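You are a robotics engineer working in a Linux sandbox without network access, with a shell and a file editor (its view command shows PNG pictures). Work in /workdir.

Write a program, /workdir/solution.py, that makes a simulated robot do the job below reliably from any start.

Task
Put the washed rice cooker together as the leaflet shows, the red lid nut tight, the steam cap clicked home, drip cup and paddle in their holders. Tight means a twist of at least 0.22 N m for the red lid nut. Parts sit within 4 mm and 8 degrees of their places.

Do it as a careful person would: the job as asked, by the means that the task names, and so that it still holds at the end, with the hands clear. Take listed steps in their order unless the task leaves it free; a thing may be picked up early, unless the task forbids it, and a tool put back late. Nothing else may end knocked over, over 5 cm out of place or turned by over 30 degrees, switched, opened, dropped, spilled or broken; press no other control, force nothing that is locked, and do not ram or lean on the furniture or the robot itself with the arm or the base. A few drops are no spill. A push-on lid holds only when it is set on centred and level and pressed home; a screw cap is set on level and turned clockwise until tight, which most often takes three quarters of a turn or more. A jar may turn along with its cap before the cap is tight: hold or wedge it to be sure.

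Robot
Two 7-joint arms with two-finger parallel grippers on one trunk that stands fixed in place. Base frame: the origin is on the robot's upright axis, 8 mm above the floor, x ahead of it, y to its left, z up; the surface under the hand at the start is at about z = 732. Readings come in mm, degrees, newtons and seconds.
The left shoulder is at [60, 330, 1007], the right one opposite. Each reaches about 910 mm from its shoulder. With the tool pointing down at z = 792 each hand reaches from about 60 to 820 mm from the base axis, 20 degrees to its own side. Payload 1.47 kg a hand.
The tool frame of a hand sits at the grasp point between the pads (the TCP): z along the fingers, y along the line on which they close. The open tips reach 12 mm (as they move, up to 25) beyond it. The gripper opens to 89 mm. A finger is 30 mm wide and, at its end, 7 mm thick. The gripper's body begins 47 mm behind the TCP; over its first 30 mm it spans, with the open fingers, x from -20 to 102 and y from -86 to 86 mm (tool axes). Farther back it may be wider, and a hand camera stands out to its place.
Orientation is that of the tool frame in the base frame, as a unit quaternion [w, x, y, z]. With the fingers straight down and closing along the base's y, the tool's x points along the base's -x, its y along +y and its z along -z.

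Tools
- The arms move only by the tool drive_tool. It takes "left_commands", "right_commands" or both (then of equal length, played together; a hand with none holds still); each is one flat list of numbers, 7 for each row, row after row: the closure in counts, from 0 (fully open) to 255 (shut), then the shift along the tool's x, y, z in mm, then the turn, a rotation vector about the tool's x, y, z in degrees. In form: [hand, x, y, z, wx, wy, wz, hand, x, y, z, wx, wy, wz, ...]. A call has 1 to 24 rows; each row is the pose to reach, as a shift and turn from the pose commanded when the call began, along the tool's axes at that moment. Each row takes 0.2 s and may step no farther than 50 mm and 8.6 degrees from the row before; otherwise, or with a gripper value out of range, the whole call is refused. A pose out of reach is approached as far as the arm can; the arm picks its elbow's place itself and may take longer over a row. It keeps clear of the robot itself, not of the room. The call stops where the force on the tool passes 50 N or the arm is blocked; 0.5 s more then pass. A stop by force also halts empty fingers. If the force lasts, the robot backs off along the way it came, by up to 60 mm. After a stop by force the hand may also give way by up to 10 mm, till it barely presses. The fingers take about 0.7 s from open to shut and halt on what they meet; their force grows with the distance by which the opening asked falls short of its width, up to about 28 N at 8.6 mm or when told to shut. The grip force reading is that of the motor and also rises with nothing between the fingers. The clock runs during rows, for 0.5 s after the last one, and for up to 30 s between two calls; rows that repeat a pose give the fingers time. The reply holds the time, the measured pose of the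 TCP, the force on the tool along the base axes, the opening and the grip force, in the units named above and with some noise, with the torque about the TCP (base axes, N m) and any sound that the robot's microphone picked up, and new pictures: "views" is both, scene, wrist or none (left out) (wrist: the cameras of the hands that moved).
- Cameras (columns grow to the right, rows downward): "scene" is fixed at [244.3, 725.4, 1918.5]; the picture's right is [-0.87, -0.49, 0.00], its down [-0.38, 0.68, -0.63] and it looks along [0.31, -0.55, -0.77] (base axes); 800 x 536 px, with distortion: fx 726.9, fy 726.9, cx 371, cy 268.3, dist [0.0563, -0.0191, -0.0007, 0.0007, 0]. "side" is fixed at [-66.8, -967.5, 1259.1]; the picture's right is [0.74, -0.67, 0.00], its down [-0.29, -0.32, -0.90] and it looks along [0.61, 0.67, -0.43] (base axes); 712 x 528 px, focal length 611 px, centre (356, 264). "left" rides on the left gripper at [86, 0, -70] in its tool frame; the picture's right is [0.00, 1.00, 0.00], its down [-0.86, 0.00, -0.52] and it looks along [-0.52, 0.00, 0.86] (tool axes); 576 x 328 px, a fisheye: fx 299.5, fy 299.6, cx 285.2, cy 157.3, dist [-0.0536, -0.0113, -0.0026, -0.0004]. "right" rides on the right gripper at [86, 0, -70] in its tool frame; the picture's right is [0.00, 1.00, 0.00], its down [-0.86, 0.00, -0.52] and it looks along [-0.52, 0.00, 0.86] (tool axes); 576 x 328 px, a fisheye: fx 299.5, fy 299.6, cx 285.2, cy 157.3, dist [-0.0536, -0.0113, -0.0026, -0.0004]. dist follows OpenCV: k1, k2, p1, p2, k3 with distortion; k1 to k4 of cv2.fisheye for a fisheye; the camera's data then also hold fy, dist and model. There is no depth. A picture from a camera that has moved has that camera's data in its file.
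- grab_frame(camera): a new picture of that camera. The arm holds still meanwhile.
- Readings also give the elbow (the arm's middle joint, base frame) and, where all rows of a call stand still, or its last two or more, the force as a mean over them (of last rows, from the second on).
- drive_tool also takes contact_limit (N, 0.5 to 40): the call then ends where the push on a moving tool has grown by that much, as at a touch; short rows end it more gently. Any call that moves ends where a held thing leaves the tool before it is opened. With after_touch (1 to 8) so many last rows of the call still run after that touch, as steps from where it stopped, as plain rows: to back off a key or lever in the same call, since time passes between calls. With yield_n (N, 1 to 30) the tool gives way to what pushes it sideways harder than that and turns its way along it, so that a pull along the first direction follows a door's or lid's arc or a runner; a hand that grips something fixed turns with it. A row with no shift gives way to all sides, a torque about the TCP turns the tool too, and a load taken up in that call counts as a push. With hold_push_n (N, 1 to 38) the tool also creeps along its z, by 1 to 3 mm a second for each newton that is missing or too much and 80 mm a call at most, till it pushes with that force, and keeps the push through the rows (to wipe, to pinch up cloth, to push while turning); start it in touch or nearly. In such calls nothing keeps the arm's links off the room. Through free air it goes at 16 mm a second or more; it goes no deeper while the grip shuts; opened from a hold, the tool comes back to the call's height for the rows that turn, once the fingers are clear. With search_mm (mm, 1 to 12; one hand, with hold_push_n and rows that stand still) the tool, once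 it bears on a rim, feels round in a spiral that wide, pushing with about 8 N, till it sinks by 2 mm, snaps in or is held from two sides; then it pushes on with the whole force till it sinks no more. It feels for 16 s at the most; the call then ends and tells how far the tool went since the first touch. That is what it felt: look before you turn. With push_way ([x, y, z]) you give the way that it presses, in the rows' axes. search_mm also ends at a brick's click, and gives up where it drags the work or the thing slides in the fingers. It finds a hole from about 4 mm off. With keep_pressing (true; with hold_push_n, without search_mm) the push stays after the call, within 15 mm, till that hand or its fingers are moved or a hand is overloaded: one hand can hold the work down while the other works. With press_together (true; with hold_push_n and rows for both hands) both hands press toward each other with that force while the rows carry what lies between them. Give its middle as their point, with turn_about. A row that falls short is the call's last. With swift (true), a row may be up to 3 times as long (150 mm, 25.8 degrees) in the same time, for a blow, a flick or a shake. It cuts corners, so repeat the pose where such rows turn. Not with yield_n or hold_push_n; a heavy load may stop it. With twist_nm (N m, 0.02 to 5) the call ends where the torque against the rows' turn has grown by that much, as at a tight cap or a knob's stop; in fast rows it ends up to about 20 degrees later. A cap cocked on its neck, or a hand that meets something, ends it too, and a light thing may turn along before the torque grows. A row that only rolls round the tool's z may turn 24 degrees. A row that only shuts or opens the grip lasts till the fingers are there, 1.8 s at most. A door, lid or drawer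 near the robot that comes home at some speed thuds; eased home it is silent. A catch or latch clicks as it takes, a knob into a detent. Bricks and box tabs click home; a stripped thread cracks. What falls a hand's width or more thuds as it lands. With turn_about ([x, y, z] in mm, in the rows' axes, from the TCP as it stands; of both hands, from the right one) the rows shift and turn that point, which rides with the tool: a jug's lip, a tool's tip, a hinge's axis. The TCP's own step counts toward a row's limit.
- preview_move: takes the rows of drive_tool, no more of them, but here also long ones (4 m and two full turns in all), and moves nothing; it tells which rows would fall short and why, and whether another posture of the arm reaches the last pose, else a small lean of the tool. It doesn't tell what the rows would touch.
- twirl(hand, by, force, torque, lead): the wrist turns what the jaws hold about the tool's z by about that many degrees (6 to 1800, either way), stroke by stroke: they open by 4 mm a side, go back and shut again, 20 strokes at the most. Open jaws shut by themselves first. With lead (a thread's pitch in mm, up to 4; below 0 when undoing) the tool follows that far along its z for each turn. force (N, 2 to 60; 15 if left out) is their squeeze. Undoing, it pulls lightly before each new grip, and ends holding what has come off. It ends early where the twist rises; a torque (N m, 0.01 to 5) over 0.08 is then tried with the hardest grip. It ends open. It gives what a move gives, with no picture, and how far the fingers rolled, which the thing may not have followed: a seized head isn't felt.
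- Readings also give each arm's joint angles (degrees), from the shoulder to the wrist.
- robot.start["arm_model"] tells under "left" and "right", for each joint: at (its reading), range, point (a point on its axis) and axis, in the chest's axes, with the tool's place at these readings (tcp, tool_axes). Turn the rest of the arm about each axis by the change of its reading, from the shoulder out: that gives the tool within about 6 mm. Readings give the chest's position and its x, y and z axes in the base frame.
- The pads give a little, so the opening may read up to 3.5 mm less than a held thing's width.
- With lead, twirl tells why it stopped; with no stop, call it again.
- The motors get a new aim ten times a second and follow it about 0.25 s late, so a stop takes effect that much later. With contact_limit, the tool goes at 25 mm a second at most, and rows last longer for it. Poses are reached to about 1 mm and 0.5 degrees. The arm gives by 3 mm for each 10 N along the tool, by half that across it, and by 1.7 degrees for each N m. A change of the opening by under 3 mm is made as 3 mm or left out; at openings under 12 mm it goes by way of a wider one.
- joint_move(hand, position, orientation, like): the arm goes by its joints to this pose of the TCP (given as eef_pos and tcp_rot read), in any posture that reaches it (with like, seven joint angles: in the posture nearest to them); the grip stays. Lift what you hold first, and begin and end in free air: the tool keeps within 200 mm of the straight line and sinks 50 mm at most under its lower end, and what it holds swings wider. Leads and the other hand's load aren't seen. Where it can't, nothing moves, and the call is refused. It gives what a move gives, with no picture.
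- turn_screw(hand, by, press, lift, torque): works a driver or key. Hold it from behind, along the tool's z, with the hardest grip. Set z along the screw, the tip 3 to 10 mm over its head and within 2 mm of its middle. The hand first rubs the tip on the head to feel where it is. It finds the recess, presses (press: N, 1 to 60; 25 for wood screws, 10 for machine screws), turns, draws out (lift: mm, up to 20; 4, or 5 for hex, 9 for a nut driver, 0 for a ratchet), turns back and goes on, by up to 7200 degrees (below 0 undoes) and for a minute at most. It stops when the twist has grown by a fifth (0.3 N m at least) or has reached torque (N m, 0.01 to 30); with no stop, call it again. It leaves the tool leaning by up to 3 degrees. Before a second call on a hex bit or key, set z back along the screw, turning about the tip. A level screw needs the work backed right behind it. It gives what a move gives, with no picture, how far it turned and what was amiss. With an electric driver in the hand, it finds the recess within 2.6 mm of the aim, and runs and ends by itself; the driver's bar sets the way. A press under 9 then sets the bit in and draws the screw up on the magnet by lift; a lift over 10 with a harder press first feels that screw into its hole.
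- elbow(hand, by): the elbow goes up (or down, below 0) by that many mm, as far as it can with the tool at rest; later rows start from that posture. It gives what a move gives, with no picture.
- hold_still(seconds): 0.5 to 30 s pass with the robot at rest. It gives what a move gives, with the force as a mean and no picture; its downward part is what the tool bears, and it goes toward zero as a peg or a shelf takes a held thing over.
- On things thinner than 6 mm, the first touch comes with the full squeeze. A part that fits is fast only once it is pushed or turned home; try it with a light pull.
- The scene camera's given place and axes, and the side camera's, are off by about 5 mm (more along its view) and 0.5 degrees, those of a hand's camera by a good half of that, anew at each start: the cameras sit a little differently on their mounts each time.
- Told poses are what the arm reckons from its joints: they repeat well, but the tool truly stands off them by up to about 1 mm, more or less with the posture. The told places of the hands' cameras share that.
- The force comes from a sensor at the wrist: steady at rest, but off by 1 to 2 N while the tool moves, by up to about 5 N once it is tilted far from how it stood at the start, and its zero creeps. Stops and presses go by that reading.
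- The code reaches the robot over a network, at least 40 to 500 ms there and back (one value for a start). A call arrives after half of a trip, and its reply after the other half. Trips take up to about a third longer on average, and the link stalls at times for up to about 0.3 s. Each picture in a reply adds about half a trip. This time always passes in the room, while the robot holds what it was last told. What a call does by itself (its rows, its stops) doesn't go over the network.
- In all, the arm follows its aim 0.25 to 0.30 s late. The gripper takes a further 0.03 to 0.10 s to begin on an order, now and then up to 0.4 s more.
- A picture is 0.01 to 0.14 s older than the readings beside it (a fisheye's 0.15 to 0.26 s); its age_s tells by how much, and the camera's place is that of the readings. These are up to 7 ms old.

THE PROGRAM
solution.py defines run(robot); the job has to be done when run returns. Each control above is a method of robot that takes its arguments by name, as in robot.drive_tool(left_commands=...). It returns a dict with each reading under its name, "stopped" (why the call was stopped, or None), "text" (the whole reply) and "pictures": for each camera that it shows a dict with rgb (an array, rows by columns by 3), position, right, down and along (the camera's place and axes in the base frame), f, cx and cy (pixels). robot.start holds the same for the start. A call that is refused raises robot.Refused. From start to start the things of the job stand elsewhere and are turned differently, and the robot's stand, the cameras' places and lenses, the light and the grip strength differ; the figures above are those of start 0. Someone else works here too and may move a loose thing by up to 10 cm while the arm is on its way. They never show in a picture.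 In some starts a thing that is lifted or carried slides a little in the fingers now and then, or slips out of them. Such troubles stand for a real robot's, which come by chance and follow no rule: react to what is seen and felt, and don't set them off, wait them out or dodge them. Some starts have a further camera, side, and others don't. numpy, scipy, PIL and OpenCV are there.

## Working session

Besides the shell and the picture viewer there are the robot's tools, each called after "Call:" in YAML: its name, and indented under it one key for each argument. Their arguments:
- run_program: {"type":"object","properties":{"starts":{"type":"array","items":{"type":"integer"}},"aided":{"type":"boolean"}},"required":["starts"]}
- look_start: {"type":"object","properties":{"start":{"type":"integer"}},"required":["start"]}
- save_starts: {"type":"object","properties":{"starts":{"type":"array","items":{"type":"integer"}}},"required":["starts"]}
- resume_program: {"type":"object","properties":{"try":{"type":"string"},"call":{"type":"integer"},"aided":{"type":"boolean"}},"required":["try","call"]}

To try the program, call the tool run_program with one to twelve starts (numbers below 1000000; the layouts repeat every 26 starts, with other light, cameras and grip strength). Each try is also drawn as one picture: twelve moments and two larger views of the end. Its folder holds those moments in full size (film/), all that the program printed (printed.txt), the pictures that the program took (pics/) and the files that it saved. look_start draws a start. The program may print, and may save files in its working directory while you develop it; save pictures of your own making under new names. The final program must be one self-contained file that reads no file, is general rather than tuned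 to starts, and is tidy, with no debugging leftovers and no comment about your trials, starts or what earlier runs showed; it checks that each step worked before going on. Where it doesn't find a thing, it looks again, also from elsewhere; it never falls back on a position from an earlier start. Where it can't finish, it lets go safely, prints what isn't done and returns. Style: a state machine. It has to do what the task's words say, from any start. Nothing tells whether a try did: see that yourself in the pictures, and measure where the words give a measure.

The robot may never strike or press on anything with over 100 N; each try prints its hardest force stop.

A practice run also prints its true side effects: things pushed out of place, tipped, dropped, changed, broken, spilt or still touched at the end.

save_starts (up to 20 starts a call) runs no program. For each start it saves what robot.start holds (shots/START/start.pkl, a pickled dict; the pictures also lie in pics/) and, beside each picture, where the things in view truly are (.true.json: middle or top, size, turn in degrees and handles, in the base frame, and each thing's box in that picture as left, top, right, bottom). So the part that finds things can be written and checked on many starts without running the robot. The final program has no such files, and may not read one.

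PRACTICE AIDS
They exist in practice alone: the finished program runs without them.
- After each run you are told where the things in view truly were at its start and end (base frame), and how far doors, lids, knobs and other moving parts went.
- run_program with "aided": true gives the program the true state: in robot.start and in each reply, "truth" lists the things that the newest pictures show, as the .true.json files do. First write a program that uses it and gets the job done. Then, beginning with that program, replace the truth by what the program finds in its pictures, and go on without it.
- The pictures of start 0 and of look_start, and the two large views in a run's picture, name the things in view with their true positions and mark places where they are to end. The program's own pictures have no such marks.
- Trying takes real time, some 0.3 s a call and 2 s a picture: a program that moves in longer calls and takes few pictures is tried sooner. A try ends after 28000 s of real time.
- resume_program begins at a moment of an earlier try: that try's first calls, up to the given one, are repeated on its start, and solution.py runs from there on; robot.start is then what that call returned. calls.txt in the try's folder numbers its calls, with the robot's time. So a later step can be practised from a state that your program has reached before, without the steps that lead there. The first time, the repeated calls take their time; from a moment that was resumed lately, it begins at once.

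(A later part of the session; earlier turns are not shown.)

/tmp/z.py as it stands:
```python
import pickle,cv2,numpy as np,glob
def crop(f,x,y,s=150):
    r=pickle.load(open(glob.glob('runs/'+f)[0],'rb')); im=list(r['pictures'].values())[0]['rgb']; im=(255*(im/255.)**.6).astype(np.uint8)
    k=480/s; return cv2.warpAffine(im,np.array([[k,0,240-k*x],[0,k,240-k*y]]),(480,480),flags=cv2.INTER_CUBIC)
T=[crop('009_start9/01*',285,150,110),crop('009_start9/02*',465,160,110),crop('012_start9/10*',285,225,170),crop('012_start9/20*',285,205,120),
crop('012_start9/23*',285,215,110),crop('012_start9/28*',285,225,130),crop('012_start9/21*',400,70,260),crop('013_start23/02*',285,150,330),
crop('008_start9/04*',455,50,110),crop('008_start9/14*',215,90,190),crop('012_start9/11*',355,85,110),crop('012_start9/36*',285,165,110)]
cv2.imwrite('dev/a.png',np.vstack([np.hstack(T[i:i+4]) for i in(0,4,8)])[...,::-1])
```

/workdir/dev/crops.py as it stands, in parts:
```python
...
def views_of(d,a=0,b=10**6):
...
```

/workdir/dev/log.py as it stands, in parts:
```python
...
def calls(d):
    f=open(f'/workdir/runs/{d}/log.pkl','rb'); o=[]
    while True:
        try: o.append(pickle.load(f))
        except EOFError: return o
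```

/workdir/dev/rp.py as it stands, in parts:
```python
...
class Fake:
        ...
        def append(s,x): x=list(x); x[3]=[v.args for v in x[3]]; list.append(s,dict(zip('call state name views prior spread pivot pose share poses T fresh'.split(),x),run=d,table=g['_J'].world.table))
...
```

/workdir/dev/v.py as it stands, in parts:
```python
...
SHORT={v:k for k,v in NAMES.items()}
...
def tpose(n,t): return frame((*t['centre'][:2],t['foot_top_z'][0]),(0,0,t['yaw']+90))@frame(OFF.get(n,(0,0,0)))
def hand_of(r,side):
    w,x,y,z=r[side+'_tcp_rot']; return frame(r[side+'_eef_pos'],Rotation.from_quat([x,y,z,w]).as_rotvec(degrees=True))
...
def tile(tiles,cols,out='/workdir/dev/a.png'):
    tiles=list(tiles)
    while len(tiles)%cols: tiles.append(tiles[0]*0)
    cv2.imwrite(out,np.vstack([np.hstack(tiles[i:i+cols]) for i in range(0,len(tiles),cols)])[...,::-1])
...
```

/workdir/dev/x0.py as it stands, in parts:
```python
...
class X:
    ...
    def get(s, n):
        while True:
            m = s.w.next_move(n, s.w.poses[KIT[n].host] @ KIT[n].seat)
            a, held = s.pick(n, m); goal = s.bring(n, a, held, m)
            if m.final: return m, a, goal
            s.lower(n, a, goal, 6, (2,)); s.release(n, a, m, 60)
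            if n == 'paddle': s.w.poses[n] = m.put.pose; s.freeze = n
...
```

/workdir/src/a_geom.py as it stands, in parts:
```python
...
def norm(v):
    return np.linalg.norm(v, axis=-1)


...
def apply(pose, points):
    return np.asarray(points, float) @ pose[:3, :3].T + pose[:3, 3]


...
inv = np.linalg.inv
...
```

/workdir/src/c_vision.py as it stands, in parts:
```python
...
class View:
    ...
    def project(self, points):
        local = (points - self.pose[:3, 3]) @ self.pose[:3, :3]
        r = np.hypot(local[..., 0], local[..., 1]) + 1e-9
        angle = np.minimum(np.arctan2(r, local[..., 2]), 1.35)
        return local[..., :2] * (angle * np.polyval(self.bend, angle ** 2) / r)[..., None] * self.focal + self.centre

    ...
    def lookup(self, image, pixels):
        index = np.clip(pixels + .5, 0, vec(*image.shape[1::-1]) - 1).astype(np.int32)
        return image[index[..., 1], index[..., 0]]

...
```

```bash
cd /workdir; ls runs | tail -5; d=$(ls -d runs/029*); grep -n "cup" $d/printed.txt | cut -c1-220 | head -50
```

```text
025_start11
026_start11
027_start11
028_start11
029_start10
149:== plan ['cup'] call 141 t 866 cpu 7
151:== approach ['cup'] call 141 t 866 cpu 10
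154:   track approach cup 0.92 d [ 0.1  0.3 -0.2] [-0.   0.  -0.2] err [ 0.1  0.3 -0.2] yaw -0.2 tilt 0.0/0 | prior err [0. 0. 0.] yaw 0.0 tilt 0.0/0
155:== grasp ['cup'] call 145 t 875 cpu 10
161:== carry ['cup'] call 150 t 886 cpu 10
165:== set_down ['cup'] call 153 t 900 cpu 10
171:== plan ['cup'] call 158 t 910 cpu 10
175:== approach ['cup'] call 160 t 914 cpu 11
178:   track approach cup 0.58 d [ 0.8 -0.1 -0.5] [0.  0.  0.8] err [ 1.4  0.1 -0.5] yaw 0.8 tilt 0.0/0 | prior err [0.6 0.3 0. ] yaw 0.0 tilt 0.0/0
179:== grasp ['cup'] call 164 t 920 cpu 11
185:== carry ['cup'] call 169 t 931 cpu 11
187:== align ['cup'] call 170 t 935 cpu 11
188:   track see_held cup 0.71 d [-1.4  0.1  0.3] [-0.   0.8 -0.1] err [ 0.7  0.3 -2.1] yaw 0.5 tilt 1.0/0 | prior err [ 0.8 -0.5 -1.2] yaw 0.5 tilt 0.2/0
189:   hunt cup 0.68 err [ 0.3  3.7 -9. ] yaw 0.8 tilt 1.4/0
191:== lower ['cup'] call 172 t 937 cpu 12
200:== align ['cup'] call 180 t 947 cpu 12
201:   track see_held cup 0.80 d [-1.1  0.1  0.9] [ 0. -1.  0.] err [ 0.7  1.5 -2.7] yaw 0.6 tilt 0.9/1 | prior err [ 0.8  0.3 -1.6] yaw 0.6 tilt 0.1/1
203:== lower ['cup'] call 182 t 948 cpu 12
259:== align ['cup'] call 237 t 1016 cpu 12
260:   track see_held cup 0.81 d [-1.1 -0.1  1.2] [ 0.3 -1.1  0.3] err [ 0.3  2.7 -4.2] yaw 0.4 tilt 1.4/0 | prior err [-0.   1.5 -2.9] yaw 0.6 tilt 0.2/0
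262:== lower ['cup'] call 239 t 1018 cpu 12
277:== release ['cup'] call 253 t 1039 cpu 12
280:== check ['cup'] call 255 t 1042 cpu 12
282:   track sight cup 0.84 d [-0.4 -0.3 -0.3] [ 0.  -0.   0.2] err [ 0.8  0.5 -0.1] yaw 0.6 tilt 0.0/0 | prior err [0.4 0.2 0.2] yaw 0.4 tilt 0.0/0
283:== advance ['cup'] call 257 t 1044 cpu 12
284:The drip cup is in place.
```

```bash
cd /workdir/dev; cat rep.py pics.py crops.py log.py ed.py; ls
```

```text
"""compact report of runs: python rep.py 020 [-t]"""
import sys,glob,re
for d in sorted(glob.glob('/workdir/runs/%s*'%sys.argv[1])):
    L=open(d+'/printed.txt').read().split('\n'); o=[]; part=None; last=None; st=''
    for l in L:
        m=re.match(r"== (\w+) \[(.*?)\] call (\d+)",l)
        if m:
            s,p,c=m[1],m[2].strip("'"),int(m[3])
            if last and last[0] in('lower','run_down','tighten') and c-last[1]>(12 if last[0]=='lower' else 60 if last[0]=='run_down' else 20): o.append('%s:%d'%(last[0],c-last[1]))
            if p!=part: o.append('|'+p); part=p
            if s not in 'survey plan approach grasp carry align lower release advance take_nut run_down tighten centre click finish check set_down inspect leave_nut press_cap look_again'.split(): o.append(s.upper())
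            last=(s,c)
        elif l.startswith('   move'): w=l.split(); o.append(w[1][0]+w[6]+('>' if w[2]=='relay' else ''))
        elif l.startswith('   track'):
            w=l.split(); m=re.search(r'\] err \[(.*?)\] yaw (\S+) tilt (\S+)/(\d+)( stale)?',l)
            e=[float(x) for x in m[1].split()] if m and not m[5] else [0,0,0]
            bad=max(abs(x) for x in e)
            if last[0]!='search' and ((float(w[3])<.55 and not (w[1]=='sight' and last[0]=='align' and part in('plate','lid'))) or bad>2.2): o.append('(%s %s %s e%.1f)'%(last[0][:4],w[2],w[3],bad))
        elif l.startswith('Trouble') or 'Error' in l or 'REFUSED' in l or l.startswith('Not') or l.startswith('not'): o.append('<<%s>>'%l.strip()[:110])
        elif l.startswith('END'): o.append(l)
    print(d.split('/')[-1],' '.join(o))
"""python pics.py run:call ... : the wrist pictures at or after these calls"""
from v import *
from log import calls
tiles=[]; Cs={}
for a in sys.argv[1:]:
    d,c=a.split(':'); d=d.replace('_','_start'); C=Cs.get(d) or calls(d); Cs={d:C}
    C=[x for x in C if not isinstance(x[2],str)]
    i=next(i for i in range(int(c),len(C)) if C[i][0]=='grab_frame'); im=list(C[i][2]['pictures'].values())[0]['rgb']
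    im=cv2.resize((255*(im/255.)**.8).astype(np.uint8),(576,328)); cv2.putText(im,'%s %d'%(d,i),(3,14),0,.5,(255,0,255)); tiles.append(im)
tile(tiles,min(3,len(tiles)) if len(tiles)!=4 else 2)
"""python crops.py run name from to: zoomed crops round the true place of a part"""
from v import *
from log import calls
def views_of(d,a=0,b=10**6):
    C=[x for x in calls(d) if not isinstance(x[2],str)]; out=[]; P={'left':[],'right':[]}; M={}
    for i,(k,kw,r) in enumerate(C):
        if k=='grab_frame' and kw['camera'] in P:
            s=kw['camera']; h=C[i-1][2]
            if len(P[s])<4:
                P[s].append((r['pictures'][s],hand_of(h,s)))
                if len(P[s])==4: M[s]=camera_mount(P[s])[0]
            elif a<=i<=b:
                v=View(r['pictures'][s],hand_of(h,s),h[s+'_width'],M[s]); v.rgb=r['pictures'][s]['rgb']; v.name=str(i); v.T={SHORT[t['name']]:t for t in r.get('truth',[]) if t['name'] in SHORT}; out.append(v)
    return out
if __name__=='__main__':
    tiles=[]
    for a in sys.argv[1:]:
        d,n,f,t=a.split(':'); V=[v for v in views_of(d.replace('_','_start'),int(f),int(t)) if n in v.T]
        V.sort(key=lambda v:norm(v.pose[:3,3]-v.T[n]['centre']))
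        for v in V[:6]:
            c=np.array(v.T[n]['centre']); u=v.project(c); k=260/(70*300/norm(c-v.pose[:3,3]))
            im=cv2.warpAffine((255*(v.rgb/255.)**.65).astype(np.uint8),np.array([[k,0,130-k*u[0]],[0,k,130-k*u[1]]]),(260,260),flags=cv2.INTER_CUBIC)
            cv2.putText(im,'%s t%d d%d'%(v.name,v.T[n]['tilt'],norm(c-v.pose[:3,3])),(3,14),0,.45,(255,0,255)); tiles.append(im)
        print(v.T[n])
    tile(tiles,6)
import pickle
def calls(d):
    f=open(f'/workdir/runs/{d}/log.pkl','rb'); o=[]
    while True:
        try: o.append(pickle.load(f))
        except EOFError: return o
def sub(f,a,b):
    f='/workdir/'+(f if '/' in f else 'src/'+[x for x in __import__('os').listdir('/workdir/src') if x[0]==f][0])
    s=open(f).read(); assert s.count(a)==1,(f,a,s.count(a)); open(f,'w').write(s.replace(a,b))
def meth(f,name,new):
    """replace a method (4-space indented def) by new text"""
    import re
    f='/workdir/src/'+[x for x in __import__('os').listdir('/workdir/src') if x[0]==f][0]
    s=open(f).read(); m=re.findall(r'^    def %s\(.*\n(?:(?:        .*)?\n)*'%name,s,re.M); assert len(m)==1,(name,len(m))
    old=m[0].rstrip('\n')+'\n'; new=new.strip('\n')
    open(f,'w').write(s.replace(old,new+'\n') if new else s.replace(old+'\n',''))
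a.png
arm0.py
b.png
base.py
c.png
c1.py
cache
cal_004_start0.json
cal_006_start0.json
cal_006_start5.json
crops.py
cupv.py
d1.py
d2.py
d3.py
d4.py
e1.py
e2.py
e3.py
ed.py
ft.py
h1.py
hook.py
lay.py
log.py
m1.py
m2.py
m3.py
m4.py
m5.py
m6.py
m7.py
m8.py
meas.py
mk.sh
mkx.sh
model.py
mont.py
mv.py
o1.txt
o2.txt
ov.py
p1.py
p2.py
p3.py
pics.py
r1.py
rep.py
rp.py
s1.py
scene0.png
scene1.png
scene2.png
side0.png
side1.png
side2.png
sv.py
t1.py
t2.py
tab.py
tl.py
v.py
v1.py
v2.py
x0.py
x1.py
x2.py
x3.py
x4.py
x5.py
x6.py
x7.py
z.py
```

```bash
cd /workdir; d=$(ls -d runs/029*); sed -n '171,215p;255,284p' $d/printed.txt | cut -c1-200; cd dev; cat v.py rp.py z.py ov.py | head -120; python pics.py 029_10:163 029_10:171 029_10:181 029_10:238
```

```text
== plan ['cup'] call 158 t 910 cpu 10
      .159 r J [ 20  48  22  75   0  28 -30]  [670.9 144.  894.1] F [0.5 0.6 0.3] T0.03 w 36.1 
      .160 r J [-20 -39  -1 139   0  60   0]  [ 399.2 -460.2 1079.7] F [0.5 0.9 0.1] T-0.04 w 36.1 
   move left final w 50 lean 20 cost 2.6 [ 14.  34.   0. 104.  12.  23. -26.] [ 22.  54.   1.  57.  20.  64. -79.]
== approach ['cup'] call 160 t 914 cpu 11
      .161 l [ 0.  0.  0.  0. -0. -0. -0.]  [ 400.   460.3 1079.9] F [ 0.1 -0.3 -0.3] T0.03 w 88.9 
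      .162 l J [ 13  26   1 104   9  31 -23]  [676.2 162.9 878.9] F [ 0.1 -0.3  0.2] T0.02 w 88.9 
   track approach cup 0.58 d [ 0.8 -0.1 -0.5] [0.  0.  0.8] err [ 1.4  0.1 -0.5] yaw 0.8 tilt 0.0/0 | prior err [0.6 0.3 0. ] yaw 0.0 tilt 0.0/0
== grasp ['cup'] call 164 t 920 cpu 11
      .165 l [71.  0. -0.  0. -0.  0.  0.]  [676.2 163.3 879.1] F [ 0.4 -0.2  0.2] T0.00 w 63.8 
      .166 l [71.  -3.9 -0.3 37.9  0.3 -0.  -0.8]  [684.1 158.3 842.6] F [ 0.4 -0.6  0.4] T0.03 w 63.8 
      .167 l [ 71.  -11.   -0.   30.2   0.   -0.   -0. ] {'contact_limit': 4} [684.6 158.7 810.3] F [ 0.3 -0.1  0.6] T0.00 w 63.8 
      .168 l [255.   0.  -0.   0.   0.  -0.  -0.]  [684.5 158.7 810.6] F [ 0.1 -0.5  0.6] T0.03 w 49.8 
      .169 l [255.   17.1   0.  -47.    0.   -0.   -0. ]  [684.5 158.8 861. ] F [ 0.1 -0.3 -0.2] T0.02 w 49.8 
== carry ['cup'] call 169 t 931 cpu 11
      .170 l [255.  104.9 131.5 -20.9 -21.9   0.1  59.9]  [700.   -1.  916.1] F [ 0.4 -0.2  0.4] T-0.02 w 49.8 
== align ['cup'] call 170 t 935 cpu 11
   track see_held cup 0.71 d [-1.4  0.1  0.3] [-0.   0.8 -0.1] err [ 0.7  0.3 -2.1] yaw 0.5 tilt 1.0/0 | prior err [ 0.8 -0.5 -1.2] yaw 0.5 tilt 0.2/0
   hunt cup 0.68 err [ 0.3  3.7 -9. ] yaw 0.8 tilt 1.4/0
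   track sight body 0.77 d [ 0.9  0.4 -0.5] [-0.   0.   0.4] err [ 1.3 -0.   0.7] yaw -0.5 tilt 0.0/0 | prior err [ 0.5 -0.3  1.2] yaw -0.8 tilt 0.0/0
== lower ['cup'] call 172 t 937 cpu 12
      .173 l [255.   -7.8  -0.2  24.4   0.2  -0.8  -0.3]  [700.   -1.2 890.2] F [ 0.3 -0.2  0.7] T-0.01 w 49.8 
      .174 l [255.    0.5  -0.3   0.2   0.   -0.   -0. ]  [700.8  -2.4 890.3] F [ 0.  -0.2  1.1] T0.00 w 49.8 
      .175 l [255.   -0.3   0.3  -0.    0.   -0.   -0. ]  [700.8  -2.4 890.3] F [ 0.6 -0.2  1.3] T0.00 w 49.8 
      .176 l [255.   -0.2   0.2  -0.   -0.   -0.   -0. ]  [700.1  -1.3 890.1] F [ 0.1 -0.3  0.4] T0.00 w 49.8 
      .177 l [255.    0.3  -0.2   0.1  -0.   -0.   -0. ]  [700.9  -2.2 890.2] F [-0.2 -0.4  0.9] T0.02 w 49.8 
      .178 l [255.   -0.1   0.3  -0.   -0.   -0.   -0. ]  [700.8  -2.2 890.2] F [ 0.2 -0.3  0.9] T0.01 w 49.8 
      .179 l [255.   -2.7   0.    7.6   0.   -0.   -0. ] {'contact_limit': 3} [700.1  -1.4 890. ] F [-0.3 -0.3  0.8] T0.01 w 49.8 stopped in row 3 (left hand): the force on the tool changed by as much
      .180 l [255.    3.4  -0.   -9.6   0.    0.   -0. ]  [699.7  -1.6 900.6] F [ 0.  -0.4  0.2] T0.00 w 49.8 
== align ['cup'] call 180 t 947 cpu 12
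   track see_held cup 0.80 d [-1.1  0.1  0.9] [ 0. -1.  0.] err [ 0.7  1.5 -2.7] yaw 0.6 tilt 0.9/1 | prior err [ 0.8  0.3 -1.6] yaw 0.6 tilt 0.1/1
   track sight body 0.71 d [-0.   0.  -0.5] [-0.  0. -0.] err [ 1.3 -0.   0.2] yaw -0.5 tilt 0.0/0 | prior err [ 1.3 -0.   0.7] yaw -0.5 tilt 0.0/0
== lower ['cup'] call 182 t 948 cpu 12
      .183 l [255.   -2.1  -0.4   9.2  -0.1   0.9   0. ]  [699.8  -2.9 890.5] F [ 0.2 -0.2  0.5] T-0.01 w 49.8 
      .184 l [255.   -0.1  -0.5  -0.2   0.    0.    0. ]  [700.9  -2.6 891.2] F [ 0.  -0.5  0.8] T0.00 w 49.8 
      .185 l [255.   -0.    0.3   0.3  -0.    0.    0. ]  [699.9  -3.  890.5] F [ 0.1 -0.4  0.4] T0.00 w 49.8 
      .186 l [255.   -0.1  -0.3  -0.2   0.    0.    0. ]  [701.   -2.1 890.5] F [ 0.  -0.4  0.4] T0.00 w 49.8 
      .187 l [255.    0.3   0.3  -0.   -0.    0.    0. ]  [700.8  -2.2 890.5] F [ 0.  -0.1  0.6] T0.01 w 49.8 
      .188 l [255.    0.3   0.2  -0.    0.    0.    0. ]  [699.7  -3.2 890.9] F [-0.3 -0.5  0.5] T0.02 w 49.8 
      .189 l [255.   -2.8   0.    7.6   0.    0.    0. ] {'contact_limit': 3} [699.9  -3.  890.6] F [-0.5 -0.1  1.3] T0.02 w 49.8 stopped in row 3 (left hand): the force on the tool changed by as much
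      .190 l [255.    0.6  -1.8  -3.   -0.    0.2   0. ]  [701.4  -3.3 893.4] F [-0.1 -0.3  0.3] T0.00 w 49.8 
      .191 l [255.   -0.4  -0.3  -0.3  -0.    0.    0. ]  [702.3  -2.4 893.2] F [-0.1 -0.6  0.2] T0.01 w 49.8 
      .192 l [255.    0.3   0.3  -0.1  -0.    0.    0. ]  [702.3  -2.5 893.4] F [ 0.1 -0.4  0.3] T0.00 w 49.8 
      .193 l [255.    0.2   0.3  -0.   -0.    0.    0. ]  [701.4  -3.4 893.3] F [ 0.1 -0.3  0.2] T0.00 w 49.8 
      .194 l [255.   -0.3  -0.2  -0.3  -0.    0.    0. ]  [702.3  -2.5 894.4] F [ 0.1 -0.3  0.3] T0.00 w 49.8 
      .234 l [255.   -0.1   0.3  -0.1   0.    0.    0. ]  [699.4  -3.9 892.4] F [ 0.4 -0.1  1.1] T-0.02 w 49.8 
      .235 l [255.   -3.3   0.    9.   -0.    0.   -0. ] {'contact_limit': 3} [699.4  -4.  890.9] F [-0.4  0.   1.5] T0.02 w 49.8 stopped in row 4 (left hand): the force on the tool changed by as much
      .236 l [255.   -2.8  -0.    7.6  -0.    0.   -0. ] {'contact_limit': 3} [699.2  -4.1 890.8] F [ 0.4 -0.3  1.1] T0.00 w 49.8 stopped in row 3 (left hand): the force on the tool changed by as much
      .237 l [255.    3.4  -0.   -9.3  -0.    0.    0. ]  [699.2  -4.  900.6] F [ 0.  -0.3  0.3] T0.01 w 49.8 
== align ['cup'] call 237 t 1016 cpu 12
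   track see_held cup 0.81 d [-1.1 -0.1  1.2] [ 0.3 -1.1  0.3] err [ 0.3  2.7 -4.2] yaw 0.4 tilt 1.4/0 | prior err [-0.   1.5 -2.9] yaw 0.6 tilt 0.2/0
   track sight body 0.95 d [-0.2  0.4 -0.5] [ 0.   0.  -0.1] err [ 1.2  0.4 -0.3] yaw -0.6 tilt 0.0/0 | prior err [ 1.3 -0.   0.2] yaw -0.5 tilt 0.0/0
== lower ['cup'] call 239 t 1018 cpu 12
      .240 l [255.   -4.7  -1.3   8.   -0.5   1.3  -0.2]  [699.9  -3.  892.4] F [ 0.4 -0.5  0.6] T-0.01 w 49.8 
      .241 l [255.   -0.6  -0.5   0.4   0.3  -0.2   0.1]  [700.9  -2.3 891.3] F [-0.2 -0.1  0.6] T0.02 w 49.8 
      .242 l [255.   -2.8  -0.    7.1  -0.    0.   -0. ] {'contact_limit': 3} [701.3  -2.1 889.8] F [0.1 0.2 1.3] T0.02 w 49.8 stopped in row 4 (left hand): the force on the tool changed by as much
      .243 l [255.   -2.3  -0.    5.7  -0.   -0.    0. ] {'contact_limit': 3} [701.2  -2.2 889.8] F [0.2 0.4 1.5] T0.03 w 49.8 stopped in row 3 (left hand): the force on the tool changed by as much
      .244 l [255.    1.4  -2.   -2.7  -0.1  -0.   -0. ]  [702.7  -2.6 892.7] F [ 0.  -0.4  0.4] T0.00 w 49.8 
      .245 l [255.   -3.3  -0.1   8.4   0.   -0.   -0. ] {'contact_limit': 3} [702.7  -2.2 890. ] F [-0.2  0.2  0.9] T0.00 w 49.8 stopped in row 5 (left hand): the force on the tool changed by as much
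      .246 l [255.   -2.3  -0.    5.9  -0.   -0.    0. ] {'contact_limit': 3} [702.5  -2.3 890. ] F [0.  0.4 1.3] T0.01 w 49.8 stopped in row 3 (left hand): the force on the tool changed by as much
      .247 l [255.   -1.1   1.9  -3.6  -0.1  -0.   -0. ]  [701.1  -0.5 892.9] F [ 0.2 -0.2  0.5] T0.00 w 49.8 
      .248 l [255.   -0.5   0.4  -0.3   0.   -0.   -0. ]  [700.3   0.3 893.1] F [ 0.4 -0.3  0.4] T-0.01 w 49.8 
      .249 l [255.   -3.5  -0.1   8.8   0.   -0.   -0. ] {'contact_limit': 3} [700.6   0.3 888.2] F [0.2 0.  0.5] T0.00 w 49.8 stopped in row 5 (left hand): the force on the tool changed by as much
      .250 l [255.   -1.7  -0.    4.2  -0.    0.    0. ] {'contact_limit': 3} [700.1   0.4 883.7] F [ 0.1 -0.1  0.4] T0.01 w 49.8 
      .251 l [255.   -5.8  -0.1  15.    0.    0.    0. ] {'contact_limit': 3} [700.6   0.3 867.8] F [ 0.1 -0.2  0.8] T0.00 w 49.8 
      .252 l [255.   -5.5  -0.1  14.1  -0.    0.    0. ] {'contact_limit': 3} [700.2   0.3 860.7] F [ 0.5 -0.1  1.3] T-0.01 w 49.8 stopped in row 10 (left hand): the force on the tool changed by as mu
      .253 l [255.   -2.9  -0.    7.5   0.    0.   -0. ] {'contact_limit': 3} [700.1   0.4 860.7] F [ 0.1 -0.3  1.4] T0.00 w 49.8 stopped in row 4 (left hand): the force on the tool changed by as much
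== release ['cup'] call 253 t 1039 cpu 12
      .254 l [71. -0. -0. -0. -0.  0. -0.]  [700.1   0.5 860.7] F [ 0.  -0.2  0.8] T0.00 w 63.8 
      .255 l [ 71.   17.4   0.2 -44.7  -0.    0.   -0. ]  [699.5   0.2 908.8] F [ 0.2 -0.2  0.7] T-0.01 w 63.8 
== check ['cup'] call 255 t 1042 cpu 12
   track sight body 0.92 d [ 0.3  0.1 -0.2] [-0.   0.  -0.2] err [ 1.5  0.5 -0.5] yaw -0.8 tilt 0.0/0 | prior err [ 1.2  0.4 -0.3] yaw -0.6 tilt 0.0/0
   track sight cup 0.84 d [-0.4 -0.3 -0.3] [ 0.  -0.   0.2] err [ 0.8  0.5 -0.1] yaw 0.6 tilt 0.0/0 | prior err [0.4 0.2 0.2] yaw 0.4 tilt 0.0/0
== advance ['cup'] call 257 t 1044 cpu 12
The drip cup is in place.
import sys,time,pickle,glob,os; sys.path.insert(0,'/workdir/dev')
exec(''.join(open('/workdir/src/'+f).read() for f in('a_geom.py','b_kit.py','d_arm.py','c_vision.py')))
from lay import things,NAMES
np.set_printoptions(precision=2,suppress=True,linewidth=200)
SHORT={v:k for k,v in NAMES.items()}
OFF={'body':(8.5,-2.5,0),'plate':(-9.5,0,0)}
def tpose(n,t): return frame((*t['centre'][:2],t['foot_top_z'][0]),(0,0,t['yaw']+90))@frame(OFF.get(n,(0,0,0)))
def hand_of(r,side):
    w,x,y,z=r[side+'_tcp_rot']; return frame(r[side+'_eef_pos'],Rotation.from_quat([x,y,z,w]).as_rotvec(degrees=True))
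def raw(f):
    r=pickle.load(open(f,'rb')); side=list(r['pictures'])[0]
    if 'hand' not in r: r['hand']=hand_of(r,side); r['width']=r[side+'_width']
    r['side']=side; r['pic']=r['pictures'][side]; r['name']=f.split('/')[-2][1:3]+'_'+f.split('start')[-1].replace('/',':')[:-4]; return r
def load(*dirs):
    R=[raw(f) for d in dirs for f in sorted(glob.glob(f'/workdir/runs/{d}/*.pkl'))]; M={}; V=[]
    for side in('left','right'):
        P=[(r['pic'],r['hand']) for r in R if r['side']==side and r['width']>88.5]
        if P: M[side],sh=camera_mount(P[::max(1,len(P)//8)])
    for r in R:
        v=View(r['pic'],r['hand'],r['width'],M[r['side']]); v.rgb=r['pic']['rgb']; v.name=r['name']; v.r=r
        v.T={SHORT[t['name']]:t for t in r.get('truth',[]) if t['name'] in SHORT}; v.P={n:tpose(n,t) for n,t in v.T.items()}; V.append(v)
    return V
def tile(tiles,cols,out='/workdir/dev/a.png'):
    tiles=list(tiles)
    while len(tiles)%cols: tiles.append(tiles[0]*0)
    cv2.imwrite(out,np.vstack([np.hstack(tiles[i:i+cols]) for i in range(0,len(tiles),cols)])[...,::-1])
def zoom(v,pts,size=380,text='',gamma=.7):
    uv=v.project(pts); ok=v.lookup(v.clear,uv)>0; u=uv[ok] if ok.any() else uv
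    lo,hi=u.min(0),u.max(0);c=(lo+hi)/2;k=size/((hi-lo).max()+24)
    A=np.array([[k,0,size/2-k*c[0]],[0,k,size/2-k*c[1]]])
    im=cv2.warpAffine((255*(v.rgb/255.)**gamma).astype(np.uint8),A,(size,size),flags=cv2.INTER_CUBIC)
    for p in u@A[:,:2].T+A[:,2]:
        if abs(p).max()<5000: cv2.circle(im,(int(p[0]*16),int(p[1]*16)),18,(255,255,0),-1,cv2.LINE_AA,4)
    cv2.putText(im,getattr(v,'name','')+' '+text,(3,14),0,.45,(255,0,255)); return im
"""offline replay of a run with its own solution.py; gives the tracks made"""
import sys,io,contextlib,pickle,numpy as np,cv2
sys.path.insert(0,'/workdir/dev')
from log import calls
class Refused(Exception): pass
class Fake:
    Refused=Refused
    def __init__(s,C): s.C=C; s.i=0; s.start=C[0][2]
    def __getattr__(s,k):
        def f(**kw):
            s.i+=1; kk,_,r=s.C[s.i]
            if kk!=k: raise RuntimeError('diverged at %d'%s.i)
            if isinstance(r,str): raise Refused(r)
            return r
        return f
def replay(d):
    import types; m=types.ModuleType('sol'); sys.modules['sol']=m; g=m.__dict__
    exec(open(f'/workdir/runs/{d}/solution.py').read(),g); g['_KEEP']=True
    V=g['View']; oi=V.__init__
    def init(s,picture,hand,opening,mount): oi(s,picture,hand,opening,mount); s.args=(picture,hand,opening,mount)
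    V.__init__=init
    class L(list):
        def append(s,x): x=list(x); x[3]=[v.args for v in x[3]]; list.append(s,dict(zip('call state name views prior spread pivot pose share poses T fresh'.split(),x),run=d,table=g['_J'].world.table))
    g['_LOG']=L(); out=io.StringIO()
    with contextlib.redirect_stdout(out): g['run'](Fake(calls(d)),False)
    if 'diverged' in out.getvalue(): print(d,'diverged')
    return list(g['_LOG'])
def tracks(*pats):
    import os,glob; o=[]
    for d in sorted(x.split('/')[-1] for p in pats for x in glob.glob(f'/workdir/runs/{p}*')):
        f=f'/workdir/dev/cache/{d}.pkl'
        if not os.path.exists(f): pickle.dump(replay(d),open(f,'wb'))
        o+=pickle.load(open(f,'rb'))
    return o
"""python z.py runs state name [prior|pose|true|none]: zoomed tracks"""
from v import *
from rp import tracks
_MID={'body':(-8.5,2.5,74.5),'plate':(9.5,0,26.5),'pot':(0,0,56),'insert':(0,0,31),'gasket':(0,0,7),'lid':(0,0,20),'nut':(0,0,12),'cap':(0,0,13),'pin':(0,0,15),'weight':(0,0,13),'paddle':(0,0,82.5),'cup':(0,0,24),'block':(0,0,21)}
def mk(t):
    vs=[]
    for a in t['views']: v=View(*a); v.rgb=a[0]['rgb']; v.name=t['run'].replace('_start',':')+' %d'%t['call']; vs.append(v)
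    w=World(); w.poses=dict(t['poses']); w.table=t['table']; return vs,w
def err(t,p): return apply(p,_MID[t['name']])-t['T'][t['name']]['centre']
if __name__=='__main__':
    tiles=[]
    for t in tracks(*sys.argv[1].split(',')):
        if t['state'] in sys.argv[2] and t['name'] in sys.argv[3]:
            vs,w=mk(t); v=vs[0]; n=t['name']; p=t['prior']; sh=t['share']
            if sys.argv[4]=='pose': p,sh=w.track(n,vs,p,t['spread'],t['pivot'])
            if sys.argv[4]=='true': p=shifted(p,-err(t,p))
            tiles.append(zoom(v,apply(p,w.edges(n,p,[v])[0][:,:3]),380,'%.2f'%sh))
    tile(tiles[:12],min(4,len(tiles)))
from ft import *
tiles=[]
for d,names in(('024_start11',(176,179,182,185,192,255,258,276)),('023_start13',(323,326,331,334))):
    for n,g,w,around,t in cases(d):
        for v in g:
            if int(v.name) in names:
                m=w.uncovered(v,n,FLAT_TOPS,0).clear; im=(255*(v.rgb/255.)**.6).astype(np.uint8); im[cv2.Canny(m*255,100,200)>0]=(255,255,0); cv2.putText(im,v.name,(3,14),0,.5,(255,0,255)); tiles.append(im)
tile(tiles[:12],3)
```

View /workdir/dev/a.png

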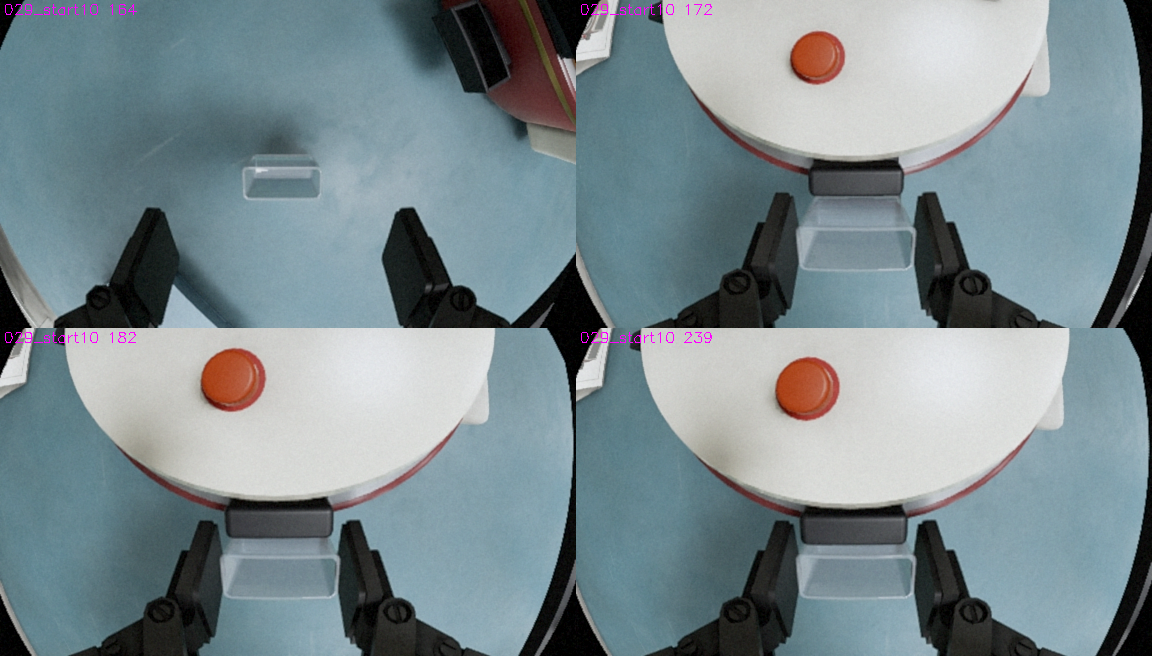

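```bash
cd /workdir/dev; cat > h2.py <<'E'
from v import *
from crops import views_of
tiles=[]
for d in ('022_start0','022_start5','022_start10','022_start11'):
    V=[v for v in views_of(d,0,420) if 'body' in v.T]
    def c(v): return apply(tpose('body',v.T['body']),(0,128,65))
    V=[v for v in V if v.lookup(v.clear,v.project(c(v))) and apply(inv(tpose('body',v.T['body'])),v.pose[:3,3])[1]>110]
    V.sort(key=lambda v:norm(v.pose[:3,3]-c(v)))
    for v in V[:3]:
        u=v.project(c(v)); k=300/(100*300/norm(c(v)-v.pose[:3,3]))
        im=cv2.warpAffine((255*(v.rgb/255.)**.6).astype(np.uint8),np.array([[k,0,150-k*u[0]],[0,k,150-k*u[1]]]),(300,300),flags=cv2.INTER_CUBIC)
        cv2.putText(im,'%s %s'%(d[9:],apply(inv(tpose('body',v.T['body'])),v.pose[:3,3]).round()),(3,14),0,.45,(255,0,255)); tiles.append(im)
tile(tiles,4)
E
python h2.py; cd ..; for d in runs/022* runs/026*; do awk '/^== lower \[.cup/{f=1} /^== (release|align)/{f=0} f&&/stopped/{match($0,/} \[[^]]*\]/); printf "%s ", substr($0,RSTART+2,RLENGTH-2)} END{print ""}' $d/printed.txt | cut -c1-600; done
```

```text
[689.8 -60.7 843.7] [689.7 -60.7 843.7] 

[700.    5.2 861.5] [700.    5.5 861.5] 
[700.8 -95.5 878.5] [700.8 -95.5 878.5] [699.7 -95.6 877.8] [699.8 -95.6 877.8] [700.5 -96.9 853.8] [700.4 -96.9 853.8] 



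[684.9 -30.9 885.4] [684.9 -30.9 885.4] [682.5 -31.  885.5] [682.5 -31.  885.5] [685.2 -32.7 885.3] [685.2 -32.7 885.3] [684.6 -30.  885.6] [684.7 -30.  885.6] [686.4 -30.8 885.6] [686.3 -30.8 885.6] [683.  -32.1 885.5] [683.  -32.1 885.5] [683.1 -30.2 885.5] [683.3 -30.2 885.5] [685.5 -33.1 885.5] [685.5 -33.2 885.5] [686.  -29.1 885.7] [686.  -29.1 885.7] [682.4 -29.4 885.6] [682.4 -29.4 885.6] [684.3 -32.5 885.5] [684.2 -32.5 885.4] [684.8 -26.6 885.9] [684.7 -26.7 885.9] [687.4 -29.6 886.5] [687.5 -29.6 886.5] [682.  -30.6 885.8] [682.  -30.7 885.8] [683.1 -32.6 884.7] [681.6 -28.1 885.9] 
[648.7  54.4 874.5] [649.1  54.4 874.5] [646.6  54.6 874.5] [646.6  54.6 874.5] [648.8  53.4 846.2] [648.6  53.8 846.2] 
[662.2 -41.  878.8] [662.2 -41.  878.8] [661.1 -40.7 878.7] [661.1 -40.7 878.7] [662.5 -42.2 878.4] [662.3 -43.  854.4] [662.3 -42.9 854.3] 
[702.  -54.  876.2] [702.  -54.1 876.2] [700.5 -54.2 852.9] [700.5 -54.2 852.9] 

[702.5 -96.5 852.8] [702.4 -96.5 852.8] 
```

View /workdir/dev/a.png

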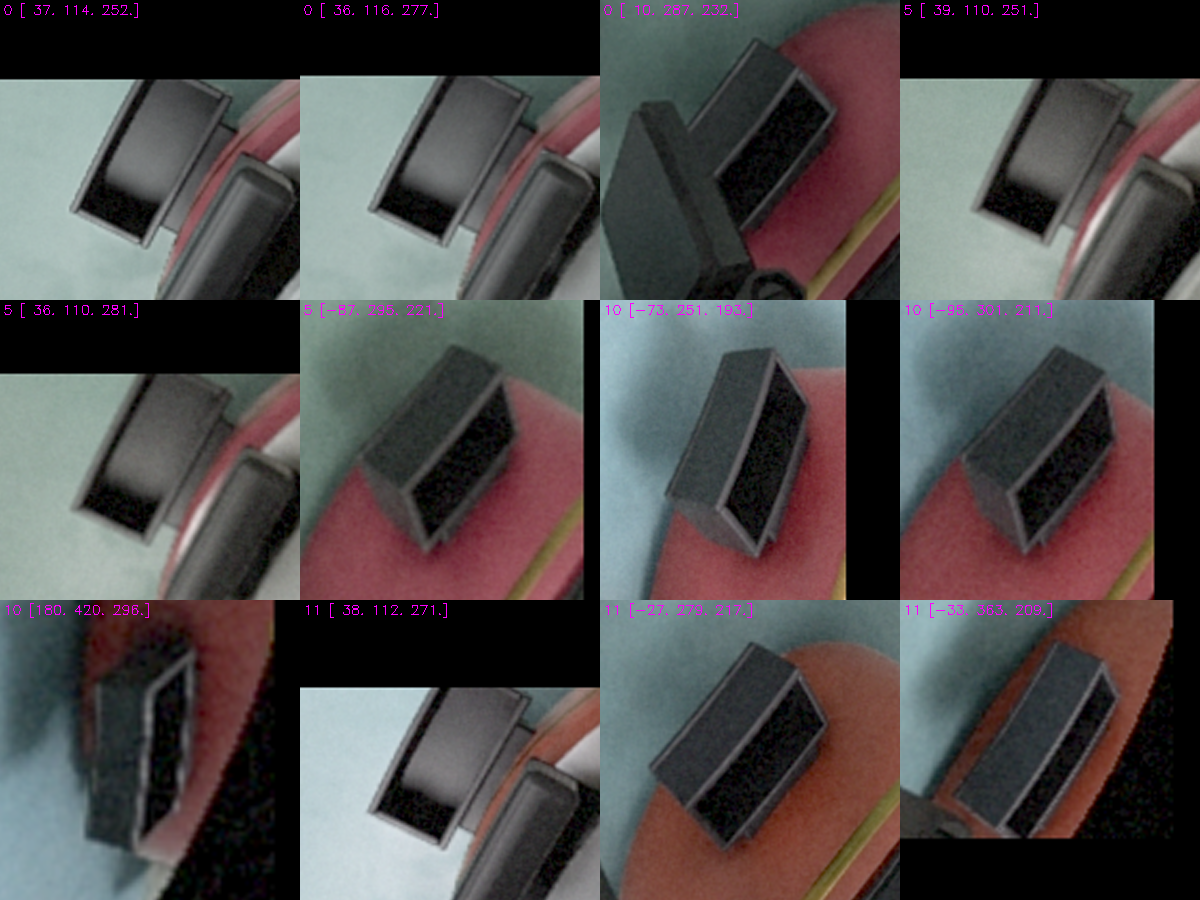

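```bash
cd /workdir/dev; cat > h3.py <<'E'
from v import *
from log import calls
for d in sys.argv[1:]:
    C=[x for x in calls(d) if not isinstance(x[2],str)]
    for i,(k,kw,r) in enumerate(C):
        if k=='grab_frame' and kw['camera']!='scene' and i>len(C)-130:
            T={SHORT[t['name']]:t for t in r.get('truth',[]) if t['name'] in SHORT}
            if 'cup' in T and 'body' in T:
                B=tpose('body',T['body']); h=hand_of(C[i-1][2],kw['camera'])
                print(i,'cup in body',apply(inv(B),T['cup']['centre']),'yaw',T['cup']['yaw']-T['body']['yaw'],'tilt',T['cup']['tilt'],T['cup']['foot_top_z'],T['cup']['size'],'hand',apply(inv(B),h[:3,3]),'in hand',apply(inv(h),T['cup']['centre']),'z',inv(B)[:3,:3]@h[:3,2])
E
python h3.py 029_start10 022_start5
```

```text
138 cup in body [ 189.75 -373.81   24.  ] yaw -4.0 tilt 0 [748.0, 796.0] [22.0, 50.0, 48.0] hand [ -62.85 -217.73  248.6 ] in hand [-169.09  296.64  148.41] z [ 0.49  0.66 -0.57]
141 cup in body [ 189.75 -373.81   24.  ] yaw -4.0 tilt 0 [748.0, 796.0] [22.0, 50.0, 48.0] hand [-85.53 -69.53 248.4 ] in hand [ 48.8   80.36 458.13] z [ 0.66 -0.49 -0.58]
145 cup in body [ 189.75 -373.81   24.  ] yaw -4.0 tilt 0 [748.0, 796.0] [22.0, 50.0, 48.0] hand [ 156.36 -371.57  124.4 ] in hand [-29.89  -0.17 101.53] z [ 0.57 -0.04 -0.82]
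164 cup in body [-23.34 284.15  24.  ] yaw 62.0 tilt 0 [748.0, 796.0] [22.0, 50.0, 48.0] hand [-27.25 287.32 131.  ] in hand [-32.03   0.94 102.21] z [ 0.3  -0.16 -0.94]
172 cup in body [  1.13 127.91 130.  ] yaw -1.0 tilt 0 [854.0, 902.0] [22.0, 50.0, 48.0] hand [  2.26 124.15 167.9 ] in hand [-16.66   1.11  34.25] z [-0.01 -0.35 -0.94]
182 cup in body [  1.13 127.91 114.  ] yaw -1.0 tilt 1 [838.0, 887.0] [22.0, 50.0, 48.0] hand [  2.19 123.45 152.3 ] in hand [-16.91   1.18  34.65] z [-0.   -0.33 -0.94]
239 cup in body [  1.23 124.91 114.  ] yaw -1.0 tilt 0 [838.0, 886.0] [22.0, 50.0, 48.0] hand [  1.47 121.02 152.1 ] in hand [-16.76   0.42  34.44] z [-0.   -0.34 -0.94]
257 cup in body [  2.13 127.95  74.  ] yaw -1.0 tilt 0 [798.0, 846.0] [22.0, 50.0, 48.0] hand [  1.92 125.34 160.7 ] in hand [-33.45  -0.84  80.03] z [-0.01 -0.36 -0.93]
262 cup in body [  2.13 127.95  74.  ] yaw -1.0 tilt 0 [798.0, 846.0] [22.0, 50.0, 48.0] hand [ -2.78  -0.7  334.4 ] in hand [ -51.87 -119.01  259.86] z [ 0.35  0.13 -0.93]
587 cup in body [  0.5 128.5 114. ] yaw -1.0 tilt 4 [839.0, 889.0] [22.0, 50.0, 48.0] hand [  0.8 131.5 150.9] in hand [-11.92  -0.24  35.05] z [ 0.    0.24 -0.97]
633 cup in body [  1.5 130.5 113. ] yaw -1.0 tilt 3 [839.0, 888.0] [22.0, 50.0, 48.0] hand [  1.1 134.  150.2] in hand [-12.22   0.31  35.31] z [ 0.01  0.24 -0.97]
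679 cup in body [  0.5 128.5  74. ] yaw 1.0 tilt 0 [800.0, 848.0] [22.0, 50.0, 48.0] hand [  0.5 130.4 159.6] in hand [-21.57  -1.54  82.85] z [ 0.02  0.23 -0.97]
```

```bash
cd /workdir; for n in cup paddle pin cap weight nut; do echo "-- $n"; grep -h "track see_held $n" runs/022*/printed.txt | cut -c19- | sed -E 's/ +/ /g; s/\[ /[/g; s/d \[[^]]*\] \[[^]]*\]//' | head -$([ $n = cup ] && echo 18 || echo 7); done
```

```text
-- cup
cup 0.81  err [-0.2 -1.9 -2.2] yaw 0.2 tilt 1.3/0 | prior err [-0.1 -0.5 -0.8] yaw 0.1 tilt 0.3/0
cup 0.80  err [1.1 1.6 -2.4] yaw 0.5 tilt 0.8/0 | prior err [0.4 1.6 -0.5] yaw 2.1 tilt 0.2/0
cup 0.74  err [-0.7 -1. -1.4] yaw 0.1 tilt 2.1/0 | prior err [0.1 0.5 -0.4] yaw 0.6 tilt 0.2/0
cup 0.66  err [-0.1 -1.9 -0.8] yaw -0.2 tilt 0.7/3 | prior err [0.1 -1.4 1.3] yaw -0.2 tilt 0.1/3
cup 0.71  err [-0.4 -2.7 -3.1] yaw 0.3 tilt 0.7/4 | prior err [-0.3 -1.6 -4. ] yaw 0.5 tilt 0.3/4
cup 0.78  err [-1.1 -2.2 -2.8] yaw -0.0 tilt 0.8/3 | prior err [-1. -2.5 -2.7] yaw 0.3 tilt 0.4/3
cup 0.87  err [-0.6 -2.2 -0.7] yaw -0.4 tilt 1.1/0 | prior err [-0.7 -0.2 -0.3] yaw -0.4 tilt 0.1/0
cup 0.97  err [-0.7 -3.1 -1.2] yaw 0.2 tilt 0.2/1 | prior err [-0.5 -2.5 -0.8] yaw 0.2 tilt 0.1/1
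cup 0.76  err [0.1 -1. -1.5] yaw -0.9 tilt 1.5/0 | prior err [0.1 0.9 -0.6] yaw -1.8 tilt 0.1/0
cup 0.78  err [-0.6 -1.1 -1.5] yaw -0.5 tilt 1.4/0 | prior err [-0.1 -0.5 -0.4] yaw -0.4 tilt 0.0/0
-- paddle
paddle 0.82  err [-0.4 0.3 0.5] yaw -0.2 tilt 3.5/7 | prior err [-0.6 -2.3 -4.6] yaw -0.2 tilt 0.2/7
paddle 0.71  err [0.1 0.8 0. ] yaw -0.4 tilt 0.2/3 | prior err [-0.1 0.4 -0.2] yaw -0.2 tilt 0.1/3
paddle 0.79  err [-0. -0.8 0.7] yaw 0.4 tilt 0.8/1 | prior err [0.2 0.7 0.4] yaw 0.5 tilt 0.2/1
paddle 0.55  err [0.3 -1.3 -0.4] yaw -0.3 tilt 0.9/1 | prior err [0.1 -0.2 -0.3] yaw 0.4 tilt 0.1/1
paddle 0.69  err [-0.6 -2.1 -0.1] yaw 0.5 tilt 0.2/1 | prior err [-0.1 -0.5 -0.2] yaw 0.3 tilt 0.2/1
paddle 0.69  err [-0.1 -2.5 -1.7] yaw -0.1 tilt 0.9/1 | prior err [0.1 -0.5 -1.6] yaw -0.4 tilt 0.2/1
paddle 0.71  err [0.6 -1.9 -0.8] yaw 0.4 tilt 0.2/1 | prior err [0.3 -1.8 -0.9] yaw 0.2 tilt 0.2/1
-- pin
pin 0.78  err [-0.4 -1. 1.2] yaw 0.0 tilt 1.2/1 | prior err [-0.6 -0.5 -0.1] yaw 0.0 tilt 0.2/1
pin 0.79  err [0.4 -0.7 -0.2] yaw 0.0 tilt 0.7/1 | prior err [-0.6 0. -1.1] yaw 0.0 tilt 0.2/1
pin 0.78  err [0.9 -0.3 1. ] yaw 0.0 tilt 0.3/1 | prior err [0.8 -0.4 0.1] yaw 0.0 tilt 0.3/1
pin 0.85  err [0.5 0.6 1.3] yaw -0.0 tilt 0.6/3 | prior err [0. 0.3 -0.1] yaw -0.0 tilt 0.1/3
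pin 0.82  err [0.8 -0. 0.6] yaw 0.0 tilt 0.4/1 | prior err [-0.1 0.3 -0.5] yaw 0.0 tilt 0.1/1
pin 0.83  err [-0.8 -2.3 0.9] yaw -0.0 tilt 0.5/1 | prior err [-1.1 -2.1 -0.1] yaw -0.0 tilt 0.2/1
pin 0.67  err [0.5 0.3 0.3] yaw -0.0 tilt 0.6/1 | prior err [-0.2 0.8 -0.5] yaw -0.0 tilt 0.1/1
-- cap
cap 0.96  err [-0.2 -0.1 -0.2] yaw -0.0 tilt 0.4/0 | prior err [-0.3 -0.4 0. ] yaw -0.0 tilt 0.1/0
cap 1.00  err [0.5 -0.2 -0.9] yaw 0.0 tilt 1.6/1 | prior err [1.6 -2.2 -0.1] yaw 0.0 tilt 1.6/1
cap 0.99  err [-0.7 0.6 -1. ] yaw -0.0 tilt 1.9/2 | prior err [-0.2 0.8 -0.6] yaw 0.0 tilt 2.1/2
cap 1.00  err [0.4 -0. -1.3] yaw 0.0 tilt 2.5/3 | prior err [-0.4 -0.7 -2. ] yaw 0.0 tilt 2.1/3
cap 0.96  err [-0. 0.4 -1.2] yaw -0.0 tilt 1.4/1 | prior err [0.7 0.6 -0.8] yaw 0.0 tilt 1.3/1
cap 0.99  err [-0. 0.1 -0.5] yaw -0.0 tilt 1.0/1 | prior err [0.2 0.3 -0.8] yaw 0.0 tilt 1.1/1
cap 0.97  err [-0. 0.3 -1.1] yaw -0.0 tilt 1.3/1 | prior err [0.1 0.2 -1.1] yaw -0.0 tilt 1.2/1
-- weight
weight 0.83  err [-0.6 -0.5 -0.6] yaw 0.0 tilt 1.3/0 | prior err [-0.7 -0.1 -0.5] yaw 0.0 tilt 0.2/0
weight 0.85  err [-0.1 -0. -0.8] yaw 0.0 tilt 0.4/0 | prior err [-0.2 -0. -0.6] yaw 0.0 tilt 0.3/0
weight 0.81  err [0.2 -0.7 1.4] yaw 0.0 tilt 3.3/0 | prior err [-0.2 -0.6 0.4] yaw 0.0 tilt 0.2/0
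weight 0.75  err [0.1 0.1 1.8] yaw 0.0 tilt 1.7/3 | prior err [0.1 0. 1.1] yaw 0.0 tilt 0.2/3
weight 0.62  err [-0.2 -0.3 0.4] yaw -0.0 tilt 3.5/0 | prior err [-0.8 -1. -0.7] yaw -0.0 tilt 0.2/0
weight 0.80  err [0.3 -0.2 1.5] yaw -0.0 tilt 1.0/3 | prior err [0.1 -0.3 1. ] yaw -0.0 tilt 0.2/3
weight 0.65  err [0.9 -0.4 0.8] yaw 0.0 tilt 0.8/0 | prior err [0.3 -1. -0.3] yaw 0.0 tilt 0.2/0
-- nut
nut 0.59  err [-0.7 -1. 1.4] yaw 0.0 tilt 0.4/0 | prior err [-0.9 -1. 0.7] yaw 0.0 tilt 0.3/0
nut 0.93  err [0.2 -0.2 -1. ] yaw 0.0 tilt 1.1/0 | prior err [0.2 -0.5 -1. ] yaw 0.0 tilt 0.3/0
nut 0.87  err [0.4 0. 1. ] yaw -0.0 tilt 0.6/0 | prior err [-0.2 -0. 0.8] yaw -0.0 tilt 0.2/0
nut 0.87  err [0.6 -0.5 0.4] yaw 0.0 tilt 0.2/0 | prior err [0.1 -0.7 0.7] yaw 0.0 tilt 0.1/0
nut 0.87  err [-0.2 0.2 1. ] yaw 0.0 tilt 0.6/0 | prior err [0. 0.2 0.3] yaw 0.0 tilt 0.2/0
nut 0.93  err [-0.8 -0.2 0.5] yaw 0.0 tilt 0.9/0 | prior err [-0.7 -0.5 1.1] yaw 0.0 tilt 0.1/0
nut 0.93  err [0.6 -0.1 1. ] yaw 0.0 tilt 0.6/0 | prior err [0.6 0.2 0.7] yaw 0.0 tilt 0.2/0
```

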